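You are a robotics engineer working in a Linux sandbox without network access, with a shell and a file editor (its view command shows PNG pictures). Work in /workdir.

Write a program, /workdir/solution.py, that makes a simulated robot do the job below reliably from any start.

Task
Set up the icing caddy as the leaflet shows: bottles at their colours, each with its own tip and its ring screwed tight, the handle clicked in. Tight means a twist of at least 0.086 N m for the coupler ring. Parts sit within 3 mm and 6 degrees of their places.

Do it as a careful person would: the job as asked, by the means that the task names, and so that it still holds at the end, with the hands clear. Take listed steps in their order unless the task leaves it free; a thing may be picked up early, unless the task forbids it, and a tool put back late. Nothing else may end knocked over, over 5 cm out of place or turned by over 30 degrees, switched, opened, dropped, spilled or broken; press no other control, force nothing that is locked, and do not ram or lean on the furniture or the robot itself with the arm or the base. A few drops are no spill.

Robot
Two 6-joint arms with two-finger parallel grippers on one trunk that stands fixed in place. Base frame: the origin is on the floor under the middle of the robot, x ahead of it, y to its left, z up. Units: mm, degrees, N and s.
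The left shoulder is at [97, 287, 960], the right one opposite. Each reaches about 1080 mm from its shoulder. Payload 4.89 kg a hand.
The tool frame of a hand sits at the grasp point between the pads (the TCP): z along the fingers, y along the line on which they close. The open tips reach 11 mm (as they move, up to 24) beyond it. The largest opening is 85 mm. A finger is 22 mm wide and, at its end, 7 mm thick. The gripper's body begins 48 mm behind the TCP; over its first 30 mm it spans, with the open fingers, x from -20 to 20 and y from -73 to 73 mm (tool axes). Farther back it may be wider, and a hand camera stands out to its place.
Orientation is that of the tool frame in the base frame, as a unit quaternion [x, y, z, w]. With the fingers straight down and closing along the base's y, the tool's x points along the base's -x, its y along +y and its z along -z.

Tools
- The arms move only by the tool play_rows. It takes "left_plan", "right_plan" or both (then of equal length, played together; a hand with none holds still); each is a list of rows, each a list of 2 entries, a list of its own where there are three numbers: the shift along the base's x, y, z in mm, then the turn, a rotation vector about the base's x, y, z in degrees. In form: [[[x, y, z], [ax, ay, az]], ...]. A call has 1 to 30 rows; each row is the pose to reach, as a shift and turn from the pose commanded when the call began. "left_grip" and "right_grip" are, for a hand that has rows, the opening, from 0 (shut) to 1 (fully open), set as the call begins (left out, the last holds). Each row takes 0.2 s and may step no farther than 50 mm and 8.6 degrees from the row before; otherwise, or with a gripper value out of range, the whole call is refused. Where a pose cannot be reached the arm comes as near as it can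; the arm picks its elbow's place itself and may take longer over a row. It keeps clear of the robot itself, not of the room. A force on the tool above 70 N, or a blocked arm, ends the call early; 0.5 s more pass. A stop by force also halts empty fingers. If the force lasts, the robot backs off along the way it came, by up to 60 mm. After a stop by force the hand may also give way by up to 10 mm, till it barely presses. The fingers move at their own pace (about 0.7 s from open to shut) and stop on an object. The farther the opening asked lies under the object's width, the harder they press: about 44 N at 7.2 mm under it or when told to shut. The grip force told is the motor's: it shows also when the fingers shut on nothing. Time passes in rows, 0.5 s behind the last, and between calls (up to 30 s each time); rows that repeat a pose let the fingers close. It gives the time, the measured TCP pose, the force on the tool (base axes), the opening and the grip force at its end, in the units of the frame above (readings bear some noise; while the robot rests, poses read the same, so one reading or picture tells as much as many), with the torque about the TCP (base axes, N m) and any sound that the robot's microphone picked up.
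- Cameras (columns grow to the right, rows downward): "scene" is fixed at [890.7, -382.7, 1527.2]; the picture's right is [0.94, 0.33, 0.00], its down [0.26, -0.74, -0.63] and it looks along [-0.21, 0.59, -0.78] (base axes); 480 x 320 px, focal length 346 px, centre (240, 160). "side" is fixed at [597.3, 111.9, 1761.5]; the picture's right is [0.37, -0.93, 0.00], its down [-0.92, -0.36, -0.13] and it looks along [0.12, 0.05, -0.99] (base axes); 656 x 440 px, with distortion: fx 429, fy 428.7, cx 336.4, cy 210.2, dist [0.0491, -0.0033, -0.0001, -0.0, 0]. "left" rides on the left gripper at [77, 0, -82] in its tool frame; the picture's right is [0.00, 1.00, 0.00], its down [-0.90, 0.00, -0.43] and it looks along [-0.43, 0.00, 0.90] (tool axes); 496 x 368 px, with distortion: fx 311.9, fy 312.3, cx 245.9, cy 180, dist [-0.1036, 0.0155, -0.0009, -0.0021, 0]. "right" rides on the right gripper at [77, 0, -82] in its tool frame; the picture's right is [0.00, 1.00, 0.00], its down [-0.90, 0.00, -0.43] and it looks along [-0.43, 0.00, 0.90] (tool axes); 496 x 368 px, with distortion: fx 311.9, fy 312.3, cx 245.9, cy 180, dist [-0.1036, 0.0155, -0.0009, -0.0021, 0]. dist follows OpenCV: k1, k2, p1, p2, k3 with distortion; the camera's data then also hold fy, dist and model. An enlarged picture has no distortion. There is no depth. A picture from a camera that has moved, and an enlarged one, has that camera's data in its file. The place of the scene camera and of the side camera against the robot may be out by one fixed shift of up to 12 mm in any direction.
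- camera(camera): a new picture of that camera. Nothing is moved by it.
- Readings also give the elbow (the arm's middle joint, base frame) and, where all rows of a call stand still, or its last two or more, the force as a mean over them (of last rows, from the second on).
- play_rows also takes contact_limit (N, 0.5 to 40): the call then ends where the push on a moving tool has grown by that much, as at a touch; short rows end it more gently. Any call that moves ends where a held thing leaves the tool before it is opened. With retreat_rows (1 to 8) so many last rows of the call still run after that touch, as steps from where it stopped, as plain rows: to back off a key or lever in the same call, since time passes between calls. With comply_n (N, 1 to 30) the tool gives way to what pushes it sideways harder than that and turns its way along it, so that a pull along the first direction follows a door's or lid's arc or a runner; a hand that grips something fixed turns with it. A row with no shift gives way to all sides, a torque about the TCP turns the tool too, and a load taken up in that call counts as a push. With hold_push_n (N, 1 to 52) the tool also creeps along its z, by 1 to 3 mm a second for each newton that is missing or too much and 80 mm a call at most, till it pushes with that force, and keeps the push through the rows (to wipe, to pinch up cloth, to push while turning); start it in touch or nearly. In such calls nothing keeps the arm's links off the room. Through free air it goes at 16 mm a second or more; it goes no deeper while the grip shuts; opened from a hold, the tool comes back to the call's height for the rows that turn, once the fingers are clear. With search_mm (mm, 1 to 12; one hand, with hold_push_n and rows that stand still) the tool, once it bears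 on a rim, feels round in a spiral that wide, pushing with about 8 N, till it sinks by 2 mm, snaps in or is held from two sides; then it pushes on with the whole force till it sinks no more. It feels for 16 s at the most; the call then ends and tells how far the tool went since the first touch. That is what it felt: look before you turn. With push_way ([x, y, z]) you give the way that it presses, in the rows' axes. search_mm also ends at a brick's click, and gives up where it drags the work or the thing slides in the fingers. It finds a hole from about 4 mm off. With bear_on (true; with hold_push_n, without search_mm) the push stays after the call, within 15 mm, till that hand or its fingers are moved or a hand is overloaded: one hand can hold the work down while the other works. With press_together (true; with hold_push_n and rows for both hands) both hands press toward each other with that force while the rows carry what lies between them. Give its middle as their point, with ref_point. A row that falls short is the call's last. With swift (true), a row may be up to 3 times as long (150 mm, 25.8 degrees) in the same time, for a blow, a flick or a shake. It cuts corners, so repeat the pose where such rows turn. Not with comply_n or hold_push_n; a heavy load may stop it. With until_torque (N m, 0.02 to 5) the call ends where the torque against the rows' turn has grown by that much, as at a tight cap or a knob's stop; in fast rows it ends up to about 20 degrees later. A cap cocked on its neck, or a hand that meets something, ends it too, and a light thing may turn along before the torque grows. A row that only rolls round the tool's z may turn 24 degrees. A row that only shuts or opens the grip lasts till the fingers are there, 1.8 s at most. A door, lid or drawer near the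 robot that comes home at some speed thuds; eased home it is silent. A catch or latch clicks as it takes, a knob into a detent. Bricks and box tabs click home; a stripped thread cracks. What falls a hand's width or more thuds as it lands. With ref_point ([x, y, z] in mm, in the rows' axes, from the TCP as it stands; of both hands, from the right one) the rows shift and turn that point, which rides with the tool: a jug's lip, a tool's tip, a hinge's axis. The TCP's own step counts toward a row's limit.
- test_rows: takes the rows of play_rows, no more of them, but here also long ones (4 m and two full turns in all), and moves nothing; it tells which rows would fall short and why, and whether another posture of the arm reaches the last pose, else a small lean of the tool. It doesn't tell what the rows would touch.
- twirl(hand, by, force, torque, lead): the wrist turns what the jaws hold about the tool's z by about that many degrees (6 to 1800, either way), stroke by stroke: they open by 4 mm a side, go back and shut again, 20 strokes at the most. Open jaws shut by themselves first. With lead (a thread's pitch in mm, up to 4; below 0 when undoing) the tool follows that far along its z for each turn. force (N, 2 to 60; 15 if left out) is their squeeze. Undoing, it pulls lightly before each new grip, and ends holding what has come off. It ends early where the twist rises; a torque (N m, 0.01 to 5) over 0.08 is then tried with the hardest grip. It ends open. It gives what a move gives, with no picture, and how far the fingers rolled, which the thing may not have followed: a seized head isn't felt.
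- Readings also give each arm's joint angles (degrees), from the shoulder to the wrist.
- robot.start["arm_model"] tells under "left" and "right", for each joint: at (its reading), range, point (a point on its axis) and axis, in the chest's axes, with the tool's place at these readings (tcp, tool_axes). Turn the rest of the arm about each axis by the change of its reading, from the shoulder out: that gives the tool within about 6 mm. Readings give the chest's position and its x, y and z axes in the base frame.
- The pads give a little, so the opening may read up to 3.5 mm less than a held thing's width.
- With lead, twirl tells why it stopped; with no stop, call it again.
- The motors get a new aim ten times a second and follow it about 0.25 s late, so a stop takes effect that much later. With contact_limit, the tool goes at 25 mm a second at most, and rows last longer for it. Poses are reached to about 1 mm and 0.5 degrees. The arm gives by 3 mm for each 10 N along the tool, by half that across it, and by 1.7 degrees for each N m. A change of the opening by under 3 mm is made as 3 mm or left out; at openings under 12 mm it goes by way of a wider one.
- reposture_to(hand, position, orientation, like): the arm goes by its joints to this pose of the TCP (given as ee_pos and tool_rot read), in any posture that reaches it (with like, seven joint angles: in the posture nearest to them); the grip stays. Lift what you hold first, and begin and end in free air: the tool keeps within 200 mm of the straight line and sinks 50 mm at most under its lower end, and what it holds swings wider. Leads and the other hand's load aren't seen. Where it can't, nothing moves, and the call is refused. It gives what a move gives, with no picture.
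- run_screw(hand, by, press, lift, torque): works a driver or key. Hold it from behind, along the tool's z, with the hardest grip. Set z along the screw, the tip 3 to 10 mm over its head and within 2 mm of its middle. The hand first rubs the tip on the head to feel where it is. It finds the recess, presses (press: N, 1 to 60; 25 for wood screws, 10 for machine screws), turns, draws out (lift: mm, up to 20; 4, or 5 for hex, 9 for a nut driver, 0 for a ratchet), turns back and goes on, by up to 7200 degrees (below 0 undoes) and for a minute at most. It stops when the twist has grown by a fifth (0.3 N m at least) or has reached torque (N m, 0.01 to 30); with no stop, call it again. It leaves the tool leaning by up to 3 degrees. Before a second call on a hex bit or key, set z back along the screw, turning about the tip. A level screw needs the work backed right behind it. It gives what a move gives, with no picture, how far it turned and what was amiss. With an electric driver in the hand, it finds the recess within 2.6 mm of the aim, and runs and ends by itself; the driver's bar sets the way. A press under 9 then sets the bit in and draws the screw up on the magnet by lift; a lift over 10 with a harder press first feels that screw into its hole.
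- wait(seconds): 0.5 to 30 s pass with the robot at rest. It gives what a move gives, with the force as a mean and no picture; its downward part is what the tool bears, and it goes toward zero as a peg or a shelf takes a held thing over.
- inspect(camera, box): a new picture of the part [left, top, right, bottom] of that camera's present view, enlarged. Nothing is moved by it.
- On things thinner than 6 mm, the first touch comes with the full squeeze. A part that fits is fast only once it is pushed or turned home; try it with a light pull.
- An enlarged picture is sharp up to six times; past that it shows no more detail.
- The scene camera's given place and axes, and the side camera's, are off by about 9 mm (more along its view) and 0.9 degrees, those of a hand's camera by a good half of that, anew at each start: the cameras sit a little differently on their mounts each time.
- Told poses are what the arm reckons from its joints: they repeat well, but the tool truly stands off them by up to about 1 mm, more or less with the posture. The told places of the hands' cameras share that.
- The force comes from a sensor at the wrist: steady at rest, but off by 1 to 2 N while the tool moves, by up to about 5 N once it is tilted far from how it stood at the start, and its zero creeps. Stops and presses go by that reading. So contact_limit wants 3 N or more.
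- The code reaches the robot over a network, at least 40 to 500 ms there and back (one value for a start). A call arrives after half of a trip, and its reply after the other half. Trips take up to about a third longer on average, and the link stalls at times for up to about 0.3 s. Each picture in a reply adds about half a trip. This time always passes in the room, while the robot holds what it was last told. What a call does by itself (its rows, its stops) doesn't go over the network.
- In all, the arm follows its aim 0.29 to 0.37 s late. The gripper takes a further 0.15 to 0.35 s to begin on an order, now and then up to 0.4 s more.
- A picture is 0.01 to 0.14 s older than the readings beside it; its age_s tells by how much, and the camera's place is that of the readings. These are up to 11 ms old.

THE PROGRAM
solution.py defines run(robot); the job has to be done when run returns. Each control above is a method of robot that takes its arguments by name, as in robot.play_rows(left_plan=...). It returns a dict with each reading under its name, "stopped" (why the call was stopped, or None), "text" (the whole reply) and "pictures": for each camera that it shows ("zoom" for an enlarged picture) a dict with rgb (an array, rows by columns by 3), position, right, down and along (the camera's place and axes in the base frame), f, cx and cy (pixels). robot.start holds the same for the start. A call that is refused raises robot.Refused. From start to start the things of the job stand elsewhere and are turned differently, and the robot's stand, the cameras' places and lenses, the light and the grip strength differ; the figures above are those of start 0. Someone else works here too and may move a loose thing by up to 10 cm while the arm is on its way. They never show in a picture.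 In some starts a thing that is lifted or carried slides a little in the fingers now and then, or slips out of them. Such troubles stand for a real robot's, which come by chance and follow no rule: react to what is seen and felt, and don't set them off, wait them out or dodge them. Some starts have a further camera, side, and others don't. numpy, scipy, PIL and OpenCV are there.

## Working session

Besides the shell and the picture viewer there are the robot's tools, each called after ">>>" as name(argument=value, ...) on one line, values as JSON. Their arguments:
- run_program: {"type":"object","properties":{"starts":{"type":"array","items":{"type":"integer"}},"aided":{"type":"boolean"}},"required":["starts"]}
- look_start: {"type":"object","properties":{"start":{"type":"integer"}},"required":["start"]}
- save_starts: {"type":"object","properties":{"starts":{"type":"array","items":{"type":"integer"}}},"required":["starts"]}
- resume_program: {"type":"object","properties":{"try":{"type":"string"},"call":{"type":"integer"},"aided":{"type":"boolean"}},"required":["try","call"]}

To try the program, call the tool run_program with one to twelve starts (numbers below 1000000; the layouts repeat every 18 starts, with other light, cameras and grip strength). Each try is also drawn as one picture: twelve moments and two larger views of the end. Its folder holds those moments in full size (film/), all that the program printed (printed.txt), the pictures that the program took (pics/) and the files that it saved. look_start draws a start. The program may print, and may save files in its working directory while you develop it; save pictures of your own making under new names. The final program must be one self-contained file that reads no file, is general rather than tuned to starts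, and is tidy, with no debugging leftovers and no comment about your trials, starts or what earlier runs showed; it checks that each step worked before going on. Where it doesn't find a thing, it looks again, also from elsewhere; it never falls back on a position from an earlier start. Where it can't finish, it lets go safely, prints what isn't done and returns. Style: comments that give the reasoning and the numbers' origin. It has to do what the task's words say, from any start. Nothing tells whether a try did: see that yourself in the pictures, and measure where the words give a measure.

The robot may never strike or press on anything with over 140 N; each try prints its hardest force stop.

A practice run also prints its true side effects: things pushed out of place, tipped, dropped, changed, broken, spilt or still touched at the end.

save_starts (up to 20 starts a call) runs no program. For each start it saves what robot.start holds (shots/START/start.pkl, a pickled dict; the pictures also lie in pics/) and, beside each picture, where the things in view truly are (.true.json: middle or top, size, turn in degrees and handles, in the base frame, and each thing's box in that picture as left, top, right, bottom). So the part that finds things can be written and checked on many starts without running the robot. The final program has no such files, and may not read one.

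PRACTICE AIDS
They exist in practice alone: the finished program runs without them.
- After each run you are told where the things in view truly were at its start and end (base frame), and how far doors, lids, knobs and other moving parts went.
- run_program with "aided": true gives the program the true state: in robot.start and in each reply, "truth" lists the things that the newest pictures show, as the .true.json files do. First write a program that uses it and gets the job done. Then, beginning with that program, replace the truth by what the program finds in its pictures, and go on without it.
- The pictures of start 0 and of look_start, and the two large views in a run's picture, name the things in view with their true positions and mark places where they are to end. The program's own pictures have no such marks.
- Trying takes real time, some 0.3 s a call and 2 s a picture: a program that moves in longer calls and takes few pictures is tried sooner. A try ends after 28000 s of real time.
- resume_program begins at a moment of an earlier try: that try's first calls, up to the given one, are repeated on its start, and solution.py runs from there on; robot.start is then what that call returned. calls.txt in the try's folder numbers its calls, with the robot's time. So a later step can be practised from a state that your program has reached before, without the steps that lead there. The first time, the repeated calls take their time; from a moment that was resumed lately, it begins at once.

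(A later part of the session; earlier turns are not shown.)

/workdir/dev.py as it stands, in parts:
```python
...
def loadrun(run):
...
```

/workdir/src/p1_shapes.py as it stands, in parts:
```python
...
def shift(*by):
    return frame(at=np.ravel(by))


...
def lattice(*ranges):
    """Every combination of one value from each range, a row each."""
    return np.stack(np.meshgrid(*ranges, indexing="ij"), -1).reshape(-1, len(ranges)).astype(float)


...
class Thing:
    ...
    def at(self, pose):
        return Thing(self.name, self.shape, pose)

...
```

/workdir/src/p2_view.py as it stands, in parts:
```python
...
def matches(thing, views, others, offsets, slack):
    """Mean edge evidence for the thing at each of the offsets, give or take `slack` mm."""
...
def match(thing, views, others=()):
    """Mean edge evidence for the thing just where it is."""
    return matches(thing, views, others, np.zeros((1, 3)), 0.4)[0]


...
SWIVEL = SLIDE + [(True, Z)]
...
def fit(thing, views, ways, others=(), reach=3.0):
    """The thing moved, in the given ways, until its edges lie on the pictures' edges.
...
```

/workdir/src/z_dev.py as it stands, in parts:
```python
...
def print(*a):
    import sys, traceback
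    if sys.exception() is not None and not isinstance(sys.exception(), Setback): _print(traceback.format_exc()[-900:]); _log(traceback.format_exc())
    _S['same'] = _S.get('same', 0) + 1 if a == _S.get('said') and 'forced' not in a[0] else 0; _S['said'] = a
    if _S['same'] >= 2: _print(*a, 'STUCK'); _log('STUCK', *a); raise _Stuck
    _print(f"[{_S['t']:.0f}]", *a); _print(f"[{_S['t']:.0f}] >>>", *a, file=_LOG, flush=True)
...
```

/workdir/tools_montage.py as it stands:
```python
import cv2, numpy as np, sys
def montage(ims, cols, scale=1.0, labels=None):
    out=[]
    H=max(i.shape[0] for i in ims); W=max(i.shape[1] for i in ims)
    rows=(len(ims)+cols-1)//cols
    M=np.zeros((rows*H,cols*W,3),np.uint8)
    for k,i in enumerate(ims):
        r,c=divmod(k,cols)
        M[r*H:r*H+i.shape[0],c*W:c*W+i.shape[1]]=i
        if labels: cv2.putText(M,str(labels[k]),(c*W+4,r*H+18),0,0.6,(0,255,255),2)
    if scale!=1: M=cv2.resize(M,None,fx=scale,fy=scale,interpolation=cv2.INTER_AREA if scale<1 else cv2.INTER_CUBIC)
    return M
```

```bash
cd /workdir; cat src/p2_view.py; nproc; free -g
```

```text
# ---------------------------------------------------------------------------------------------
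# The hand and its camera (tool frame)
# ---------------------------------------------------------------------------------------------

# From the robot's description: the camera's place, and how far it looks from the tool's z to the fingers.
CAMERA_TILT = 25.5
NOMINAL_MOUNT = shift(77, 0, -82) @ turn(Y, -CAMERA_TILT) @ turn(Z, 90)


def finger_reach(opening):
    """How far the fingers' ends lie beyond the TCP, felt on a flat top; they swing forward as they shut."""
    return np.interp(opening, (0, 20, 34, 45, 60, 85), (23.8, 24.1, 23.1, 21.8, 19.0, 10.8))


def finger_parts(opening):
    """Corners of each finger's pad, of the metal behind it and of its links."""
    inner, end = opening / 2, finger_reach(opening)
    pad = lattice((-11, 11), (inner, inner + 7), (end - 38, end))
    back = lattice((-8, 8), (inner + 7, inner + 14), (end - 40, end - 8))
    links = np.vstack([lattice((-19, 19), (inner + 1, inner + 16), (end - 37,)),
                       lattice((-15, 15), (inner + 32,), (end - 44,)),
                       lattice((-19, 19), (8, 68), (-72,))])
    return [part * (1, side, 1) for part in (pad, back, links) for side in (-1, 1)]


def pad_edges(side):
    """The clear edges of a fully open finger's pad: of its light flank and of its dark face."""
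    corners = np.array([(10.1, 50.0, -26), (10.1, 50.0, 9.1), (10.1, 43.1, 9.1), (10.1, 44.8, -26),
                        (10.1, 44.8, 9.1), (5.0, 43.1, 12.0), (-11.7, 43.1, 12.0), (-11.7, 43.1, -24)])
    corners *= (1, side, 1)
    return [line(corners[a], corners[b], 1.2) for a, b in ((0, 1), (1, 2), (3, 4), (5, 6), (6, 7))]


OPEN_PADS = Thing("pads", Shape([], (0, 0, 0), (0, 0, 0), 1, pad_edges(-1) + pad_edges(1)), np.eye(4))


class Eye:
    """What is learnt about one hand's camera: how it sits, and the bench's grey in its pictures."""

    def __init__(self):
        self.mount, self.grey, self.calibrated = NOMINAL_MOUNT, None, False


class View:
    """One picture from a hand, with the tool's pose and opening as it was taken."""

    def __init__(self, picture, tool, opening, eye):
        self.picture, self.rgb = picture, picture["rgb"]
        self.tool, self.opening, self.eye = tool, opening, eye
        self.focal = np.array([picture["f"], picture.get("fy", picture["f"])])
        self.centre = np.array([picture["cx"], picture["cy"]]) - 0.5  # pixel 0 spans 0 to 1
        self.dist = picture.get("dist")
        self.size = np.array(self.rgb.shape[1::-1])
        self.cache, self.narrowed = {}, None

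    def without(self, things, edges_of=()):
        """The same picture with things, or only their edges, masked out, to see what else is there."""
        other, mask = copy.copy(self), self.room_mask().copy()
        for thing in things:
            edges = thing.shape.edges(carry(inverse(thing.pose), self.pose[:3, 3]))[0]
            hull = self.hull(carry(thing.pose, edges))
            cv2.polylines(cv2.fillConvexPoly(mask, hull, 0), [hull], True, 0, 7)
        for thing in edges_of:
            for pixel in self.project(seen_edges(thing, self, edges_of)[0]).round().astype(int):
                cv2.circle(mask, pixel, 4, 0, -1)
        other.narrowed, other.cache = mask, collections.ChainMap({}, self.cache)
        return other

    @property
    def pose(self):
        return self.tool @ self.eye.mount

    def project(self, points, pose=None):
        """The points' pixels, by OpenCV's lens model."""
        local = carry(inverse(self.pose if pose is None else pose), points)
        xy = local[..., :2] / np.maximum(local[..., 2:], 1.0)
        if self.dist is not None:
            k1, k2, p1, p2, k3 = self.dist
            x, y = xy[..., 0], xy[..., 1]
            r2 = np.minimum(x * x + y * y, 2.0)  # the polynomial holds only inside the picture
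            radial = 1 + r2 * (k1 + r2 * (k2 + r2 * k3))
            xy = np.stack([x * radial + 2 * p1 * x * y + p2 * (r2 + 2 * x * x),
                           y * radial + p1 * (r2 + 2 * y * y) + 2 * p2 * x * y], -1)
        return xy * self.focal + self.centre

    def pixels_per_mm(self, point):
        return self.focal[0] / max(carry(inverse(self.pose), point)[2], 20.0)

    def cached(self, key, make):
        if key not in self.cache:
            self.cache[key] = make()
        return self.cache[key]

    def room_mask(self):
        """1 where the picture shows the room, 0 on the hand's own fingers and along the border."""
        def make():
            mask = np.ones(self.rgb.shape[:2], np.uint8)
            for part in [] if self.opening is None else finger_parts(self.opening):
                between = np.vstack([part * s + part[k] * (1 - s)
                                     for k in range(len(part)) for s in (0.33, 1)])
                cv2.fillConvexPoly(mask, self.hull(carry(self.tool, between)), 0)
            margin = int(0.8 * self.pixels_per_mm(self.tool[:3, 3])) + 1
            return cv2.erode(mask, np.ones((2 * margin + 1,) * 2, np.uint8), borderValue=0)
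        return self.cached(("room", self.eye.calibrated), make)

    def mask(self):
        return self.room_mask() if self.narrowed is None else self.narrowed

    def hull(self, points):
        return cv2.convexHull(self.project(points).clip(-5000, 5000).astype(np.int32))

    def shows(self, pixels):
        return sample(self.mask(), pixels) > 0

    def colour(self):
        """The picture in units of the bench's grey, which takes out brightness and colour cast."""
        return self.cached("colour", lambda: self.blurred(0.7))

    def blurred(self, blur):
        return cv2.GaussianBlur((self.rgb / self.eye.grey).astype("f4"), (0, 0), blur)

    def looks(self, name):
        """How much, from 0 to 1, each pixel looks like the named colour."""
        key = ("looks", name, name in ("busy", "calm") and self.narrowed is not None)
        return self.cached(key, lambda: colour_class(self, name).astype("f4"))

    def slopes(self, blur):
        """The colour gradient's products (xx, xy, yy), scaled so that a step reads as its height."""
        def make():
            image = np.sqrt(self.blurred(blur)) * float(2.5 * np.hypot(blur, 0.8))
            gx, gy = (cv2.Sobel(image, -1, i, 1 - i) / 8 for i in (1, 0))
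            products = np.dstack([(gx * gx).sum(2), (gx * gy).sum(2), (gy * gy).sum(2)])
            return products * self.room_mask()[..., None]
        return self.cached(("slopes", blur), make)


def ramp(values, none, full):
    return np.clip((values - none) / (full - none), 0, 1)


HUES = {"pink": -32, "green": 114, "blue": -155, "wood": 38, "gold": 48}  # measured on the parts


def colour_class(view, name):
    """Hue and saturation are taken from logarithms, where shade doesn't change them.

    Against the bench (brightness 0.8 to 1.4), white parts measure 1.5 to 2.7 and the black tip
    about 0.4. Coloured parts have a saturation of 0.3 to 1.1, grey ones of less than 0.15.
    """
    image = view.colour()
    red, green, blue = np.moveaxis(np.log(image + 0.01), -1, 0)
    bright, coloured = image.max(2), ramp(np.ptp([red, green, blue], axis=0), 0.16, 0.32)
    if name in HUES:
        hue = np.degrees(np.arctan2((green - blue) * 0.866, red - (green + blue) / 2))
        return coloured * ramp(abs(wrap(hue - HUES[name])), 32, 18) * ramp(bright, 0.3, 0.5)
    if name in ("busy", "calm"):  # the silver tip mirrors the bench; only its sharp detail shows it
        xx, _, yy = np.moveaxis(view.slopes(1.0), -1, 0)
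        busy = ramp(cv2.GaussianBlur(np.sqrt(xx + yy).clip(0, 0.4) * view.mask(), (0, 0), 2.5), 0.05, 0.2)
        return busy if name == "busy" else 1 - busy
    white = (1 - coloured) * ramp(bright, 1.3, 1.6)
    return {"white": white, "not white": 1 - white, "colourless": 1 - coloured,
            "black": ramp(bright, 0.65, 0.45),
            "silver": (1 - coloured) * ramp(bright, 0.3, 0.5) * ramp(bright, 2.1, 1.5),
            "clutter": np.maximum(ramp(bright, 1.6, 1.8), coloured * ramp(bright, 0.6, 0.8))}[name]


def sample(image, pixels):
    """The image's values at any array of pixel positions; 0 outside it."""
    flat = np.asarray(pixels, "f4").reshape(-1, 2).clip(-9, 9000)
    rows = np.resize(flat, (len(flat) // 1024 + 1, 1024, 2))  # remap wants a picture-like array
    values = cv2.remap(image, rows, None, cv2.INTER_LINEAR).reshape((-1,) + image.shape[2:])
    return values[:len(flat)].reshape(np.shape(pixels)[:-1] + image.shape[2:])


# ---------------------------------------------------------------------------------------------
# Fitting a shape's edges to pictures
# ---------------------------------------------------------------------------------------------

SIGHT_STEPS = np.cumsum(np.linspace(0.8, 14, 22))  # finer near the edge, out to 160 mm


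def hidden(points, eye, things):
    """Which points the things hide from a camera at `eye`."""
    way = points[:, None] + SIGHT_STEPS[:, None] * unit(eye - points)[:, None]
    result = np.zeros(len(points), bool)
    if len(points):
        low, high = way.min((0, 1)), way.max((0, 1))
        for thing in things:
            corners = carry(thing.pose, thing.shape.bounds)
            if np.all(corners.min(0) < high) and np.all(corners.max(0) > low):
                result |= (thing.distance(way, 0) < -0.2).any(1)
    return result


def seen_edges(thing, view, others=()):
    """The thing's edge points that the view should show, and their normals in the picture."""
    eye = view.pose[:3, 3]
    points, tangents = thing.shape.edges(carry(inverse(thing.pose), eye))
    points, tangents = carry(thing.pose, points), tangents @ thing.pose[:3, :3].T
    pixels = view.project(points)
    along = view.project(points + 0.1 * tangents) - pixels
    keep = view.shows(pixels)
    keep[keep] = ~hidden(points[keep], eye, [thing, *others])
    return points[keep], unit(along[keep])[:, ::-1] * (1, -1)


def edge_evidence(view, pixels, normals, blur):
    """Near 1 on a clear edge of that direction, 0 on a plain surface, below 0 across an edge."""
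    xx, xy, yy = np.moveaxis(sample(view.slopes(blur), pixels), -1, 0)
    across = xx * normals[:, 0] ** 2 + 2 * xy * normals[:, 0] * normals[:, 1] + yy * normals[:, 1] ** 2
    across, along = np.sqrt(np.maximum(across, 0)), np.sqrt(np.maximum(xx + yy - across, 0))
    grain = max(0.08 / blur, 0.04)  # a few times what plain bench shows at that blur
    return (across - along) / (across + along + grain)


def matches(thing, views, others, offsets, slack):
    """Mean edge evidence for the thing at each of the offsets, give or take `slack` mm."""
    total, count = np.zeros(len(offsets)), 10.0  # a few edge points alone are not to convince
    for view in views:
        points, normals = seen_edges(thing, view, others)
        if len(points):
            scale = view.pixels_per_mm(thing.middle)
            blur = 1.5 ** round(np.log(max(1.0, slack * scale)) / np.log(1.5))
            # Points that crowd together, as on a rim seen edge on, share one vote.
            flat = view.project(points) / (scale * thing.shape.pitch)
            votes = 1 / np.exp(-2 * cdist(flat, flat, "sqeuclidean")).sum(1)
            total += edge_evidence(view, view.project(points + offsets[:, None]), normals, blur) @ votes
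            count += votes.sum()
    return total / count


def match(thing, views, others=()):
    """Mean edge evidence for the thing just where it is."""
    return matches(thing, views, others, np.zeros((1, 3)), 0.4)[0]


def nearest_edges(view, pixels, normals, reach):
    """For each pixel, the way along its normal to the likeliest edge, and that edge's weight.

    A parabola through the steepest three samples places the edge to a part of a pixel. A step of
    0.08 of the bench's grey, about twice the grain, gets half weight.
    """
    steps = np.arange(-np.ceil(reach) - 2, np.ceil(reach) + 2.1, 0.5)
    across = pixels[:, None] + steps[:, None] * normals[:, None]
    aside = normals[:, None, ::-1] * (1.5, -1.5)
    profile = sum(sample(view.colour(), across + k * aside) for k in (-1, 0, 1)) / 3
    slope = np.linalg.norm(profile[:, 4:] - profile[:, :-4], axis=-1)
    slope *= view.shows(across)[:, 2:-2]
    steps = steps[2:-2]
    inner = slope[:, 1:-1]
    peaks = np.sqrt(inner) * (inner >= slope[:, :-2]) * (inner > slope[:, 2:])
    k = 1 + np.argmax(peaks * np.exp(-(steps[1:-1] / reach) ** 2), 1)
    before, top, after = (slope[np.arange(len(k)), k + d] for d in (-1, 0, 1))
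    between = np.clip(0.5 * (after - before) / np.maximum(2 * top - before - after, 1e-6), -1, 1)
    return steps[k] + 0.5 * between, peaks.any(1) * top ** 2 / (top ** 2 + 0.08 ** 2)


def nudge(pose, ways, amounts, pivot):
    """The pose moved along and turned about axes: `ways` holds (is it a turn, axis) pairs."""
    for (turns, axis), amount in zip(ways, amounts):
        pose = (turn(axis, amount, pivot) if turns else shift(amount * axis)) @ pose
    return pose


SLIDE = [(False, X), (False, Y)]
SWIVEL = SLIDE + [(True, Z)]
RISE = [(False, Z)]
TILT = [(True, X), (True, Y)]
ANY_WAY = SWIVEL + RISE + TILT


def edge_equations(thing, view, ways, mount_ways, others, within):
    """Per edge point: how it moves with each way, how far the picture's edge is, and a weight."""
    points, normals = seen_edges(thing, view, others)
    if not len(points):
        return np.zeros((0, len(ways) + len(mount_ways) + 2))
    pixels = view.project(points)
    reach = max(within * view.pixels_per_mm(thing.middle), 1.5)
    miss, weight = nearest_edges(view, pixels, normals, reach)
    moved = [view.project(carry(nudge(np.eye(4), [way], [0.01], thing.middle), points)) for way in ways]
    moved += [view.project(points, view.pose @ nudge(np.eye(4), [way], [0.01], 0 * Z))
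              for way in mount_ways]
    rates = [((m - pixels) * normals).sum(1) / 0.01 for m in moved]
    return np.column_stack([np.array(rates + [miss]).T / reach, weight])


def solve_robustly(equations):
    """Least squares with Cauchy weights, so that stray edges lose their say.

    A little damping keeps still whatever the pictures don't determine.
    """
    rates, misses, weights = equations[:, :-2], equations[:, -2], equations[:, -1]
    step = np.zeros(rates.shape[1])
    for _ in range(5):
        w = weights / (1 + ((misses - rates @ step) / 0.35) ** 2)
        step = np.linalg.solve(rates.T @ (w[:, None] * rates) + 0.02 * np.eye(len(step)),
                               rates.T @ (w * misses))
    return step


def fit(thing, views, ways, others=(), reach=3.0):
    """The thing moved, in the given ways, until its edges lie on the pictures' edges.

    Edges are sought within `reach` mm, then ever nearer.
    """
    for within in np.geomspace(reach, 0.6, 7) if views else ():
        step = solve_robustly(np.vstack([edge_equations(thing, view, ways, [], others, within)
                                         for view in views]))
        thing = thing.at(nudge(thing.pose, ways, step, thing.middle))
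    return thing


def finger_gauge(views):
    """A picture of the open fingers alone, in the tool's frame: the room blurs away in the median."""
    alone = dict(views[0].picture, rgb=np.median([view.rgb for view in views], 0))
    return View(alone, np.eye(4), None, views[0].eye)


def calibrate_on_fingers(views):
    """Shifts the camera's mount till the pads are where the pictures show them."""
    pads, gauge, eye = OPEN_PADS, finger_gauge(views), views[0].eye
    offsets = lattice(*[np.arange(-18, 18.1, 1.5)] * 3)  # thrice the error that the mount may have
    seen = pads.at(shift(offsets[np.argmax(matches(pads, [gauge], (), offsets, slack=0.8))]))
    seen = fit(seen, [gauge], SLIDE + RISE, reach=1.5)
    eye.mount, eye.calibrated = inverse(seen.pose) @ eye.mount, True
    return match(pads, [gauge])


def calibrate_on_thing(thing, views, gauge_views, others=()):
    """Solves for the whole mount and an upright thing's pose together; returns the thing.

    The pads fix where the camera is; the thing, seen from well-turned poses, fixes how it is turned.
    """
    pads, gauge, ways = OPEN_PADS, finger_gauge(gauge_views), SWIVEL + RISE
    for within in np.geomspace(4, 0.6, 9):
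        on_pads = edge_equations(pads, gauge, ways, ANY_WAY, (), min(within, 1))
        on_pads[:, :len(ways)] = 0
        step = solve_robustly(np.vstack(
            [on_pads] + [edge_equations(thing, view, ways, ANY_WAY, others, within) for view in views]))
        thing = thing.at(nudge(thing.pose, ways, step[:len(ways)], thing.middle))
        gauge.eye.mount = gauge.eye.mount @ nudge(np.eye(4), ANY_WAY, step[len(ways):], 0 * Z)
    return thing



2
               total        used        free      shared  buff/cache   available
Mem:               3           0           3           0           0           3
Swap:              0           0           0
```

```bash
cd /workdir; cat src/p4_arm.py; sed -n 1,60p src/p1_shapes.py
```

```text
# ---------------------------------------------------------------------------------------------
# The arms
# ---------------------------------------------------------------------------------------------

class Setback(Exception):
    """A step didn't go as planned. It is tried again after a fresh look at the bench."""


# Link lengths, from the joint positions in robot.start["arm_model"].
UPPER_ARM, FOREARM, WRIST_ASIDE, WRIST_LINK, WRIST_TO_TCP = 425.0, 392.2, 134.0, 100.0, 242.0
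LONGEST_SPAN = 814.5   # shoulder to wrist, with the elbow still bent by 9 degrees
SPIN_LIMIT = 168.0     # the last joint ends at 175 degrees either way
OPEN = 85.0
DOWN = turn(Y, 180)    # fingers straight down, the camera on the robot's side
PARKED = {"left": shift(480, 350, 1080) @ DOWN, "right": shift(400, -450, 1080) @ DOWN}  # off the bench


def hand_balls(opening):
    """Balls (x, y, z, radius) that fill the hand; those away from the pads include a margin."""
    y, end = opening / 2, finger_reach(opening)
    finger = np.vstack([
        lattice((-10, 0, 10), (y + 1, y + 6.5), (end - 1,), (1,)),
        lattice((-7, 0, 7), (y + 3.75,), end - np.array([5, 13, 22, 32]), (4,)),
        lattice((0,), (y + 7.5,), end - np.array([16, 26, 36]), (6.5,)),
        lattice((-10, 10), (y + 10,), (end - 46,), (10,)),
        lattice((0,), (y + 22,), (end - 48,), (12,)),
        lattice((0,), (y / 2 + 36,), (end / 2 - 58,), (17,)),
        lattice((0,), (18, 50), (-72,), (24,))])
    body = lattice((0,), (0,), (-112, -155, -198), (45,))
    return np.vstack([finger, finger * (1, -1, 1, 1), body,
                      [(-38, 0, -103, 24), (55, 0, -118, 20), (81, 0, -101, 27)]])  # plug, camera


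class Posture:
    """Where the joints are, elbow up, for each of a stack of tool poses."""

    def __init__(self, arm, tools):
        x, z = tools[:, :3, 0], tools[:, :3, 2]
        centre = tools[:, :3, 3] - WRIST_TO_TCP * z
        flat = (centre - arm.shoulder)[:, :2]
        self.pan = np.arctan2(flat[:, 1], flat[:, 0]) + arm.sign * np.arcsin(
            np.minimum(WRIST_ASIDE / np.linalg.norm(flat, axis=1), 1))
        self.out = np.c_[np.cos(self.pan), np.sin(self.pan), 0 * self.pan]
        left = np.cross(Z, self.out)
        link, aside = unit(np.cross(z, left)), arm.sign * left
        corner = centre - WRIST_LINK * link
        wrist = corner + WRIST_ASIDE * aside
        self.span = np.linalg.norm(wrist - arm.shoulder, axis=1)
        along = np.minimum((self.span + (UPPER_ARM ** 2 - FOREARM ** 2) / self.span) / 2, UPPER_ARM)
        straight = unit(wrist - arm.shoulder)
        elbow = (arm.shoulder + along[:, None] * straight
                 + np.sqrt(UPPER_ARM ** 2 - along ** 2)[:, None] * np.cross(straight, left))
        self.spin = np.degrees(np.arctan2((np.cross(x, link) * z).sum(1), -(x * link).sum(1)))
        # With the tool nearly along the elbow's axis, the wrist would have to flip.
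        self.sound = (abs(self.spin) < SPIN_LIMIT) & (abs((z * left).sum(1)) < 0.88) & (self.span > 330)
        # The joints' housings and the forearm, as balls of 55 mm radius.
        self.balls = np.stack([centre, centre + 25 * link, corner, corner - 15 * aside, wrist + 12 * aside]
                              + [wrist + share * (elbow - wrist) for share in (0.2, 0.4, 0.7, 1)], 1)


def between(a, b, step=45.0, twist=None):
    """Poses from a (left out) to b, at most `step` mm and 6 degrees apart.

    That keeps inside a row's limits of 50 mm and 8.6 degrees. The turn is split into a tilt and a
    `twist` about the vertical, so what is upright at both ends stays upright on the way.
    """
    if twist is None:
        twist = rotation_vector(b @ inverse(a))[2]
    tilt, way = rotation_vector(turn(Z, -twist) @ b @ inverse(a)), (b - a)[:3, 3]
    count = int(max(np.linalg.norm(way) / step, np.hypot(twist, np.linalg.norm(tilt)) / 6)) + 1
    shares = np.arange(1, count + 1)[:, None] / count
    turns = (Rotation.from_rotvec(shares * twist * Z, degrees=True)
             * Rotation.from_rotvec(shares * tilt, degrees=True)).as_matrix()
    return [frame(axes @ a[:3, :3], a[:3, 3] + share * way) for axes, share in zip(turns, shares)]


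class Arm:
    """One arm's moves and readings, and the pictures of its hand."""

    def __init__(self, robot, side):
        self.robot, self.side, self.sign = robot, side, 1 if side == "left" else -1
        self.shoulder = np.add(robot.start["chest position"], robot.start["arm_model"][side]["point"][0])
        self.lens, self.eye = robot.start["pictures"][side], Eye()
        idle = PARKED["right" if side == "left" else "left"][:3, 3]
        self.other_hand = Bar(idle + 60 * Z, idle + 400 * Z, 120)
        self.load = None  # what the fingers hold, posed in the tool's frame
        self.read(robot.start)

    def read(self, reply):
        """Takes over a reply's readings; returns why its call was stopped, or None."""
        self.pose = frame(Rotation.from_quat(reply[self.side + "_tool_rot"]).as_matrix(),
                          reply[self.side + "_ee_pos"])
        self.opening, self.squeeze = reply[self.side + "_grip_width"], reply[self.side + "_grasp_force"]
        self.force, self.torque = (np.array(reply[f"{self.side}_wrist_{key}"]) for key in ("force", "torque"))
        self.heard = "heard" in reply["text"]
        return reply["stopped"]

    @property
    def held(self):
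        return self.load.at(self.pose @ self.load.pose)

    def play(self, poses, opening=None, step=45.0, **how):
        """Takes the tool through the poses; returns why it was stopped, or None."""
        poses = [pose for a, b in zip([self.pose, *poses], poses) for pose in between(a, b, step)]
        if opening is not None:
            how[self.side + "_grip"] = float(np.clip(opening / OPEN, 0, 1))
        for first in range(0, len(poses), 28):  # a call takes 30 rows; 28 stay under half a turn
            how[self.side + "_plan"] = [
                [(pose - self.pose)[:3, 3].tolist(), rotation_vector(pose @ inverse(self.pose)).tolist()]
                for pose in poses[first:first + 28]]
            stopped = self.read(self.robot.play_rows(**how))
            if stopped:
                return stopped
        return None

    def go(self, poses, opening=None, step=45.0, within=3.0):
        """A move through free air that has to end within so many mm of its last pose."""
        goal = poses[-1]
        for _ in range(3):
            stopped = self.play([*poses, goal, goal], opening, step)  # the repeats let the arm settle
            if stopped:
                raise Setback(f"the {self.side} arm was stopped: {stopped}")
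            miss = max(np.linalg.norm((goal - self.pose)[:3, 3]),
                       2 * np.linalg.norm(rotation_vector(goal @ inverse(self.pose))))
            if miss < within:
                return
            poses, opening = [], None
        if miss > 4:
            raise Setback(f"the {self.side} arm fell short of its aim")

    def feel(self, goal, newtons, step=4.0):
        """A slow move that ends at the first touch; tells whether there was one."""
        return bool(self.play([goal], step=step, contact_limit=newtons))

    def nudge(self, motion):
        """A small motion from the pose last commanded, which adds to a push that is already on."""
        row = [(motion @ self.pose - self.pose)[:3, 3].tolist(), rotation_vector(motion).tolist()]
        return self.read(self.robot.play_rows(**{self.side + "_plan": [row] * 4}))

    def grip(self, opening):
        self.read(self.robot.play_rows(**{self.side + "_plan": [[[0, 0, 0], [0, 0, 0]]],
                                          self.side + "_grip": float(np.clip(opening / OPEN, 0, 1))}))

    def picture(self, close_on=None, margin=12.0):
        """A view from this hand: the whole one, or one enlarged round a thing."""
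        if close_on is None:
            picture = self.robot.camera(camera=self.side)["pictures"][self.side]
        else:
            wide = View(self.lens, self.pose, self.opening, self.eye)
            pixels = wide.project(carry(close_on.pose, close_on.shape.bounds)).clip(0, wide.size)
            needed = np.ptp(pixels, axis=0) + 2 * margin * wide.pixels_per_mm(close_on.middle)
            size = wide.size * np.clip((needed / wide.size).max(), 1 / 6, 1)  # sharp up to six times
            low = np.clip((pixels.min(0) + pixels.max(0) - size) / 2, 0, wide.size - size)
            box = np.r_[low, low + size].astype(int).tolist()
            picture = self.robot.inspect(camera=self.side, box=box)["pictures"]["zoom"]
        # The picture's axes tell the tool's turn more finely than the rounded quaternion does.
        axes = Rotation.from_matrix(np.c_[picture["right"], picture["down"], picture["along"]]).as_matrix()
        return View(picture, frame(axes @ NOMINAL_MOUNT[:3, :3].T, self.pose[:3, 3]), self.opening, self.eye)



"""Sets up the icing caddy as its leaflet shows: bottles, tips, rings, handle.

Everything is found with the cameras on the hands, which are first calibrated on the fingers and on
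the caddy. Each thing has a measured model: its colours tell roughly where it is, its edges exactly.
The left arm does the work; the right one only hands over parts that the left can't take well.
Each step is checked by sight or touch. After a setback, such as a slip or a thing that was moved,
the bench is surveyed again and the work goes on with the leaflet's first step that isn't complete.

Units are mm, degrees and N.
"""

import collections
import contextlib
import copy
import itertools

import cv2
import numpy as np
from scipy import ndimage
from scipy.spatial.distance import cdist
from scipy.spatial.transform import Rotation

X, Y, Z = np.eye(3)


# ---------------------------------------------------------------------------------------------
# Poses, as 4 x 4 matrices
# ---------------------------------------------------------------------------------------------

def unit(v):
    v = np.asarray(v, float)
    return v / np.maximum(np.linalg.norm(v, axis=-1, keepdims=True), 1e-9)


def frame(axes=np.eye(3), at=(0, 0, 0)):
    pose = np.eye(4)
    pose[:3, :3], pose[:3, 3] = axes, at
    return pose


def shift(*by):
    return frame(at=np.ravel(by))


def turn(axis, degrees, about=(0, 0, 0)):
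    axes = Rotation.from_rotvec(unit(axis) * degrees, degrees=True).as_matrix()
    return frame(axes, about - axes @ about)


def inverse(pose):
    return frame(pose[:3, :3].T, -pose[:3, :3].T @ pose[:3, 3])


def carry(pose, points):
    """Points given in the pose's own frame, in the frame that the pose is given in."""
    return np.asarray(points, float) @ pose[:3, :3].T + pose[:3, 3]


def rotation_vector(pose):
    return Rotation.from_matrix(pose[:3, :3]).as_rotvec(degrees=True)
```

```bash
cd /workdir; grep -n "silver" runs/029_start319/log.txt | cut -c1-220 | head -50; cat ed.py; cat dm.py
```

```text
12:[132]   close silver tip [743.6 -31.4 746.3] tilt 105 edges 0.50 colour 0.61
13:[132]       caddy:0.55 leaflet:0.64/0.32 rest:0.66/0.45 rack:0.57/0.24/0.14 pink bottle:0.43/0.12/0.04 green bottle:0.43 blue bottle:0.43/0.16/0.11 pink ring:0.58/0.58/0.55 green ring:0.58/0.55/0.10 blue ring:0.55/0.1
15:[132]       caddy [836. 200. 759.]; leaflet [1065.  164.  864.]; rest [842. 478. 756.]; rack [797. -26. 750.]; pink bottle [882. 375. 785.]; green bottle [745. 343. 785.]; blue bottle [922. 215. 785.]; handle [842. 47
39:[324]   close silver tip [743.5 -31.5 746.3] tilt 105 edges 0.50 colour 0.60
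40:[324]       caddy:0.56 leaflet:0.76/0.37/0.33 rest:0.68/0.44 rack:0.55/0.22/0.17 <blue bottle 0.51> pink bottle:0.56/0.35/0.19 green bottle:0.43/0.13/0.08 pink ring:0.59/0.57/0.56 green ring:0.57/0.56/0.09 blue ring:0
42:[324]       caddy [836. 200. 760.]; leaflet [1066.  164.  864.]; rest [842. 478. 756.]; rack [797. -26. 750.]; pink bottle [747. 275. 760.] tilt 90; green bottle [743. 346. 785.]; handle [842. 477. 819.]; pink ring [6
76:[568]   close silver tip [743.6 -31.4 746.3] tilt 105 edges 0.51 colour 0.57
77:[568]       caddy:0.51 leaflet:0.79/0.36/0.31 rest:0.64/0.49/0.49 rack:0.68/0.08/0.05 <blue bottle 0.50> <pink bottle 0.54> <green bottle 0.53> pink ring:0.59/0.58/0.57 green ring:0.58/0.57/0.12 blue ring:0.57/0.12 pi
79:[568]       caddy [836. 200. 759.]; leaflet [1066.  164.  864.]; rest [842. 478. 756.]; rack [797. -27. 750.]; handle [842. 477. 819.]; pink ring [705. 192. 748.]; green ring [672. -65. 748.]; blue ring [691.  18. 748
95:[709]   close silver tip [743.6 -31.3 746.3] tilt 105 edges 0.51 colour 0.59
96:[709]       caddy:0.51 leaflet:0.77/0.35/0.32 rest:0.70/0.53/0.52 rack:0.66/0.06 <blue bottle 0.55> <pink bottle 0.52> <green bottle 0.54> <black tip 0.65> pink ring:0.58/0.57/0.55 green ring:0.57/0.55/0.11 blue ring:
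98:[709]       caddy [836. 200. 760.]; leaflet [1066.  164.  864.]; rest [842. 478. 756.]; rack [797. -26. 750.]; handle [842. 477. 819.]; pink ring [705. 192. 748.]; green ring [691.  18. 748.]; blue ring [673. -65. 748
99:[709] TAKE silver tip left cost 27.0 open 28 lean 24 yaw 9 -> lean 61 yaw -95 [678.   98.2 743.3]
100:[737]   refit silver tip d [1.7 5.3 0. ] turn [-0.   0.   4.2] m 0.29 #77
101:[747] >>> Setback: the fingers didn't close on the silver tip.
112:[876]   close silver tip [741.4 -30.5 746.3] tilt 105 edges 0.55 colour 0.67
113:[876]       caddy:0.49/0.23 leaflet:0.77/0.36/0.29 rest:0.67/0.52/0.29 rack:0.63/0.25/0.07 <blue bottle 0.55> <pink bottle 0.53> <green bottle 0.53> <black tip 0.65> pink ring:0.61/0.60/0.58 green ring:0.60/0.58/0.10
115:[876]       caddy [836. 200. 759.]; leaflet [1066.  164.  864.]; rest [842. 478. 756.]; rack [797. -27. 750.]; handle [842. 477. 819.]; pink ring [691.  18. 748.]; green ring [672. -65. 748.]; blue ring [705. 192. 74
116:[876] TAKE silver tip left cost 27.0 open 28 lean 24 yaw 15 -> lean 61 yaw -95 [678.   98.2 743.3]
117:[905]   refit silver tip d [5.6 1.5 0. ] turn [ 0.   0.  -1.2] m 0.31 #91
118:[915] >>> Setback: the fingers didn't close on the silver tip.
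129:[1033]   close silver tip [741.1 -31.6 746.3] tilt 105 edges 0.53 colour 0.61
130:[1033]       caddy:0.51 leaflet:0.78/0.37/0.32 rest:0.64/0.49 rack:0.68/0.29 <blue bottle 0.57> <pink bottle 0.53> <green bottle 0.54> <black tip 0.65> pink ring:0.59/0.58/0.57 green ring:0.58/0.57/0.12 blue ring:0.5
132:[1033]       caddy [836. 200. 759.]; leaflet [1066.  164.  864.]; rest [842. 477. 756.]; rack [797. -27. 750.]; handle [842. 477. 819.]; pink ring [705. 192. 748.]; green ring [691.  18. 748.]; blue ring [672. -65. 7
133:[1033] TAKE silver tip left cost 27.0 open 28 lean 24 yaw 12 -> lean 61 yaw -95 [678.   98.2 743.3]
134:[1061]   refit silver tip d [5.5 1.8 0. ] turn [-0.   0.  -0.4] m 0.33 #105
135:[1074] STUCK Setback: the fingers didn't close on the silver tip.
def sub(path, old, new, count=1):
    path='/workdir/src/'+path; s=open(path).read()
    assert old in s, (path, old[:60])
    open(path,'w').write(s.replace(old,new,count))
def between(path, start, end, new):
    path='/workdir/src/'+path; s=open(path).read()
    i=s.index(start); j=s.index(end,i) if end else len(s)
    open(path,'w').write(s[:i]+new+s[j:])
# dm.py RUN n1 n2 ... : montage of annotated dev pictures -> v/a.png
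import sys,glob
from tools_montage import *
run=sorted(glob.glob(f'runs/{sys.argv[1]}*'))[-1]
ns=[]
for a in sys.argv[2:]:
    ns+= list(range(int(a.split('-')[0]),int(a.split('-')[-1])+1))
ims=[cv2.resize(cv2.imread(f'{run}/d{n:03d}.jpg'),(496,368)) for n in ns if glob.glob(f'{run}/d{n:03d}.jpg')]
cv2.imwrite('v/a.png',montage(ims,3 if len(ims)>4 else 2))
```

```bash
cd /workdir; sed -n 60,288p src/p1_shapes.py
```

```text
    return Rotation.from_matrix(pose[:3, :3]).as_rotvec(degrees=True)


def angle_between(a, b):
    return np.degrees(np.arccos(np.clip(np.sum(unit(a) * unit(b), -1), -1, 1)))


def wrap(degrees, period=360):
    return (degrees + period / 2) % period - period / 2


def lattice(*ranges):
    """Every combination of one value from each range, a row each."""
    return np.stack(np.meshgrid(*ranges, indexing="ij"), -1).reshape(-1, len(ranges)).astype(float)


# ---------------------------------------------------------------------------------------------
# Shapes. A solid tells how far points are from it (for clearance and for what hides what) and
# which edges a camera at `eye` may see of it, as points with tangents.
# ---------------------------------------------------------------------------------------------

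def line(a, b, pitch):
    """Points along an edge; its very ends are left out, where other edges meet it."""
    a, b = np.asarray(a, float), np.asarray(b, float)
    n = max(1, int(np.linalg.norm(b - a) / pitch))
    share = (np.arange(n) + 1) / (n + 1)
    return a + share[:, None] * (b - a), np.tile(unit(b - a), (n, 1))


def circle(centre, radius, pitch):
    angle = np.linspace(0, 2 * np.pi, max(10, int(2 * np.pi * radius / pitch)), endpoint=False)
    out = np.c_[np.cos(angle), np.sin(angle), 0 * angle]
    return centre + radius * out, np.cross(Z, out)


def rectangle(centre, half_u, half_v, pitch):
    corners = [np.add(centre, np.multiply(half_u, i) + np.multiply(half_v, j))
               for i, j in ((-1, -1), (1, -1), (1, 1), (-1, 1))]
    return [line(corners[k - 1], corners[k], pitch) for k in range(4)]


def flanks(a, b, radius, eye, pitch):
    """Both outlines of a round bar from a to b."""
    points, tangents = line(a, b, pitch)
    side = radius * unit(np.cross(tangents, eye - points))
    return [(points + side, tangents), (points - side, tangents)] if radius else [(points, tangents)]


class Block:
    def __init__(self, centre, size, rounding=0.0):
        self.centre, self.rounding = np.array(centre, float), rounding
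        self.half = np.array(size) / 2 - rounding

    def distance(self, points):
        q = np.abs(points - self.centre) - self.half
        return np.linalg.norm(np.maximum(q, 0), axis=-1) + np.minimum(q.max(-1), 0) - self.rounding

    def edges(self, eye, pitch):
        corners = lattice((-1, 1), (-1, 1), (-1, 1))
        return [edge for a, b in itertools.combinations(corners, 2) if np.sum(a != b) == 1
                for edge in flanks(self.centre + a * self.half, self.centre + b * self.half,
                                   self.rounding, eye, pitch)]


class Sheet(Block):
    """A block of which only the upper face is real; the depth stands for whatever props it up."""

    def edges(self, eye, pitch):
        return rectangle(self.centre + self.half * Z, self.half * X, self.half * Y, pitch)


class Bar:
    def __init__(self, a, b, radius):
        self.a, self.b, self.radius = np.array(a, float), np.array(b, float), radius

    def distance(self, points):
        along = self.b - self.a
        share = np.clip((points - self.a) @ along / (along @ along), 0, 1)
        return np.linalg.norm(points - self.a - share[..., None] * along, axis=-1) - self.radius

    def edges(self, eye, pitch):
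        return flanks(self.a, self.b, self.radius, eye, pitch)


class Lathe:
    """A profile of (radius, height) pairs turned about an axis; `rims` are its sharp circles."""

    def __init__(self, profile, rims, pose=np.eye(4)):
        self.profile, self.rims, self.pose = np.array(profile, float), rims, pose
        self.back = inverse(pose)

    def distance(self, points):
        local = carry(self.back, points)
        r, z = np.hypot(local[..., 0], local[..., 1]), local[..., 2]
        nearest, inside = np.full(r.shape, np.inf), np.zeros(r.shape, bool)
        for (r0, z0), (r1, z1) in zip(self.profile, self.profile[1:]):
            dr, dz = r1 - r0, z1 - z0
            share = np.clip(((r - r0) * dr + (z - z0) * dz) / (dr * dr + dz * dz), 0, 1)
            nearest = np.minimum(nearest, (r - r0 - share * dr) ** 2 + (z - z0 - share * dz) ** 2)
            if dz:
                inside ^= ((z0 > z) != (z1 > z)) & (r < r0 + (z - z0) * dr / dz)
        return np.where(inside, -1, 1) * np.sqrt(nearest)

    def edges(self, eye, pitch):
        eye = carry(self.back, eye)
        found = [circle(z * Z, r, pitch) for r, z in self.profile[list(self.rims)]]
        for (r0, z0), (r1, z1) in zip(self.profile, self.profile[1:]):
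            if z1 - z0 < 3:
                continue
            # A cone's outline lies where its normal is square to the line of sight.
            cosine = (r0 + (r1 - r0) / (z1 - z0) * (eye[2] - z0)) / max(np.hypot(*eye[:2]), 1e-6)
            if abs(cosine) < 0.9:
                for angle in np.arctan2(eye[1], eye[0]) + np.arccos(cosine) * np.array([-1, 1]):
                    out = np.array([np.cos(angle), np.sin(angle), 0])
                    found.append(line(r0 * out + z0 * Z, r1 * out + z1 * Z, pitch))
        return [(carry(self.pose, p), t @ self.pose[:3, :3].T) for p, t in found]


class Shape:
    """Solids, drawn edges (`marks`) and, as `bounds`, the corners of a box round it all."""

    def __init__(self, solids, low, high, pitch, marks=()):
        self.solids, self.pitch, self.marks = solids, pitch, list(marks)
        self.box = Block(np.add(low, high) / 2, np.subtract(high, low))
        self.bounds = lattice(*zip(low, high))

    def distance(self, points, exact_within=25):
        """Farther off than `exact_within`, the distance to the box will do and is much cheaper."""
        result = self.box.distance(points)
        near = result < exact_within
        if near.any() and self.solids:
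            result[near] = np.min([solid.distance(points[near]) for solid in self.solids], 0)
        return result

    def edges(self, eye):
        found = self.marks + [edge for solid in self.solids for edge in solid.edges(eye, self.pitch)]
        return np.vstack([p for p, _ in found]), np.vstack([t for _, t in found])


# The parts' dimensions, measured in enlarged pictures. Each frame's origin is under the part's middle.
POCKET_X = {"pink": 66.0, "green": 0.0, "blue": -66.0}  # caddy: x along it, y to the colour labels
CADDY_TOP, POCKET_FLOOR, LABEL_Y = 40.0, 12.0, 33.0
LEG_X, LEG_DEPTH = 113.0, 20.0      # the handle's legs and the caddy's holes for them
GRIP_Z, REST_FLOOR = 140.0, 4.0     # the wooden grip over the legs' ends; the ends in the rest
NECK_TOP, TIP_HEIGHT, RACK_TOP = 82.0, 34.0, 10.0
BODY_WIDTH, NECK_WIDTH, RING_WIDTH, TIP_WIDTH = 41.0, 25.0, 33.8, 17.5  # where the fingers take them
RING_STARTS, RING_HOME = 75.0, 69.0  # the ring's lower edge on the bottle: two turns apart
THREAD_PITCH = 3.0
TIP_OF = {"pink": "silver", "green": "gold", "blue": "black"}  # the leaflet's step 3

CADDY = Shape(
    [Block((0, 0, 22), (260, 84, 35))], (-130, -42, 0), (130, 42, 40), 5,
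    [edge for x in POCKET_X.values()
     for edge in rectangle((x, LABEL_Y, 40.3), 20.1 * X, 6.6 * Y, 3)
     + rectangle((x, 42.1, 22.8), 20.2 * X, 9.9 * Z, 4)])
CADDY_OPENINGS = Shape(  # too faint to fit the caddy by, but not to be taken for a part
    [], (-130, -42, 0), (130, 42, 40), 4,
    [edge for x in POCKET_X.values() for edge in rectangle((x, 0, CADDY_TOP), 23 * X, 23 * Y, 4)]
    + [circle((x, 0, CADDY_TOP), 5, 3) for x in (-LEG_X, LEG_X)])
BOTTLE = Shape(
    [Block((0, 0, 30.2), (41.2, 41.2, 60.4), 2.5),
     Lathe([(0, 55), (19.5, 55), (19.5, 60.6), (12.7, 68), (12.5, 81.7), (7.8, 81.7), (5.8, 91.3),
            (0, 91.3)], (2, 4, 6))],
    (-21, -21, 0), (21, 21, 91), 3)
RING = Shape(
    [Lathe([(13.4, 0), (17, 0), (17, 15.5), (15.6, 17.1), (9.75, 17.1), (9.75, 14), (13.4, 14),
            (13.4, 0)], (0, 1, 3, 4))],
    (-17, -17, 0), (17, 17, 17), 2.5)
TIPS = {name: Shape(
    [Lathe([(0, 0), (8.2, 0), (11.25, 0), (11.25, 1), (9.2, 1), (8.15, 12.8), (nose, 34.2), (0, 34.2)],
           (1, 2, 3, 4, 6))],
    (-11, -11, 0), (11, 11, 34), 2) for name, nose in (("silver", 2.0), ("gold", 5.7), ("black", 4.0))}
RACK = Shape(
    [Block((0, 0, 5), (150, 47.4, 10), 2.3)]
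    + [Lathe([(0, 9), (6.6, 9), (4.5, 22), (0, 22)], (2,), shift(x, 0, 0)) for x in (-50, 0, 50)],
    (-75, -24, 0), (75, 24, 22), 4)
REST = Shape([Block((0, 0, 16.5), (270.4, 50.4, 33))], (-135, -25, 0), (135, 25, 34), 6)
LEAFLET = Shape([Sheet((0, 0, -20), (421, 300, 40))], (-210, -150, -40), (210, 150, 0), 10)
LEAFLET_STANCE = shift(0, 0, 4) @ turn(X, 60.2) @ shift(0, 150, 0)  # it leans back from its lower edge
HANDLE = Shape(
    [Lathe([(0, -50), (9.5, -50), (10.9, -48), (10.9, 48), (9.5, 50), (0, 50)], (1, 4),
           shift(0, 0, GRIP_Z) @ turn(Y, 90)),
     Bar((-97, 0, GRIP_Z), (97, 0, GRIP_Z), 4)]
    + [Bar((s * x0, 0, z0), (s * x1, 0, z1), 4) for s in (-1, 1)
       for x0, z0, x1, z1 in ((LEG_X, 4, LEG_X, 123), (LEG_X, 123, 108, 135), (108, 135, 97, GRIP_Z))],
    (-118, -11, 0), (118, 11, 151), 5)


def resting(shape, attitude):
    """The shape turned as in that pose, its middle over the origin and its lowest point on the ground."""
    pose = frame(attitude[:3, :3]) @ shift(-shape.box.centre)
    outline = carry(pose, shape.edges(carry(inverse(pose), 1e5 * Y))[0])
    return shift(0, 0, -outline[:, 2].min()) @ pose


def fallen_tip(shape):
    """A fallen tip lies on its flange and on its nose, or on its waist if that touches first."""
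    flange, waist, nose = shape.solids[0].profile[[3, 5, 6]]
    slope = min((flange[0] - r) / (z - flange[1]) for r, z in (waist, nose))
    return resting(shape, turn(Y, 90 + np.degrees(np.arctan(slope))))


LYING = {BOTTLE: resting(BOTTLE, turn(Y, 90)), RING: resting(RING, turn(Y, 90)),
         **{shape: fallen_tip(shape) for shape in TIPS.values()}}
RING_FLIPPED = resting(RING, turn(Y, 180))


class Thing:
    """A shape at a pose."""

    def __init__(self, name, shape, pose):
        self.name, self.shape, self.pose = name, shape, pose

    @property
    def middle(self):
        return carry(self.pose, self.shape.box.centre)

    @property
    def tilt(self):
        return angle_between(self.pose[:3, 2], Z)

    def at(self, pose):
        return Thing(self.name, self.shape, pose)

    def distance(self, points, exact_within=25):
        return self.shape.distance(carry(inverse(self.pose), points), exact_within)
```

```bash
cd /workdir; python dm.py 029_start319 77 91 105 104; cat > t_refit.py <<'EOF'
from dev import *
V,job=loadrun('029_start319')
for v in V:
    if any(abs(v.t-t)<1.5 for t in (737,905,1061)) and v.dist is None:
        name='silver tip'; thing=v.things[name]; others=[t for n,t in v.things.items() if n!=name]
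        offsets = lattice(*[np.arange(-6, 6.1, 1.5)] * 2, (0,))
        sc=matches(thing,[v],others,offsets,slack=0.9)
        print(v.t, 'at zero', match(thing,[v],others).round(2)); print((sc.reshape(9,9)*100).round().astype(int))
        for off in [np.zeros(3),*offsets[np.argsort(-sc)[:4]]]:
            th=fit(thing.at(shift(off)@thing.pose),[v],SWIVEL,others,reach=2.3)
            print(off, th.middle-thing.middle, match(th,[v],others).round(2))
        print([ (t['centre'],t['tilt']) for t in v.truth if 'silver' in t['name']], thing.middle)
EOF
python t_refit.py
```

```text
737.0 at zero 0.34
[[ 2  4  6  7 11 16 19 21 21]
 [ 4  5 12 11 17 20 23 23 23]
 [ 5 10 14 15 22 24 27 24 26]
 [ 6  9 11 24 27 26 27 28 27]
 [ 6 10 14 22 22 27 28 27 29]
 [10 14 17 24 23 26 26 28 31]
 [13 16 19 21 25 23 25 27 30]
 [13 15 18 19 25 25 25 25 27]
 [ 9 11 14 15 23 27 21 21 23]]
[0. 0. 0.] [-0.37 -0.22  0.  ] 0.39
[1.5 6.  0. ] [1.2  5.27 0.  ] 0.27
[3. 6. 0.] [2.81 5.89 0.  ] 0.26
[0. 6. 0.] [0.12 4.99 0.  ] 0.34
[0. 3. 0.] [0.36 1.82 0.  ] 0.3
[([744.0, -32.0, 747.0], 105)] [743.63 -31.32 746.28]
905.0 at zero 0.37
[[ 3  6  1  9 13 16 18 21 19]
 [ 5  8  8 12 18 21 25 25 23]
 [ 6 10 14 10 23 27 27 27 23]
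 [ 7  9 13 18 26 26 27 26 22]
 [ 7  8 13 21 20 25 26 22 24]
 [ 8 11 13 20 20 23 25 22 25]
 [11 14 16 19 24 22 26 24 27]
 [16 16 18 20 21 29 26 26 27]
 [17 13 17 22 19 32 25 25 25]]
[0. 0. 0.] [-0.09 -0.17  0.  ] 0.39
[6.  1.5 0. ] [5.76 1.57 0.  ] 0.31
[4.5 1.5 0. ] [3.2  1.48 0.  ] 0.32
[3. 6. 0.] [2.9  5.92 0.  ] 0.24
[-3.   4.5  0. ] [-1.79  2.79  0.  ] 0.23
[([741.0, -31.0, 747.0], 105)] [741.37 -30.46 746.28]
1061.2 at zero 0.39
[[ 3  5  4  8 10 16 19 20 20]
 [ 2  6 10  8 15 19 23 23 24]
 [ 6  9 13 13 19 25 27 26 25]
 [ 6 10 10 19 22 27 25 25 24]
 [ 7  9 13 21 22 27 25 21 25]
 [ 8 10 13 18 21 25 23 21 27]
 [11 14 15 20 23 26 27 24 29]
 [14 15 17 17 21 29 26 26 29]
 [16 14 18 20 19 34 27 26 27]]
[0. 0. 0.] [0.37 0.09 0.  ] 0.39
[6.  1.5 0. ] [5.43 1.85 0.  ] 0.32
[4.5 1.5 0. ] [3.44 1.65 0.  ] 0.33
[4.5 6.  0. ] [3.41 5.98 0.  ] 0.24
[3. 6. 0.] [3.26 5.61 0.  ] 0.24
[([741.0, -32.0, 747.0], 105)] [741.09 -31.64 746.28]
```

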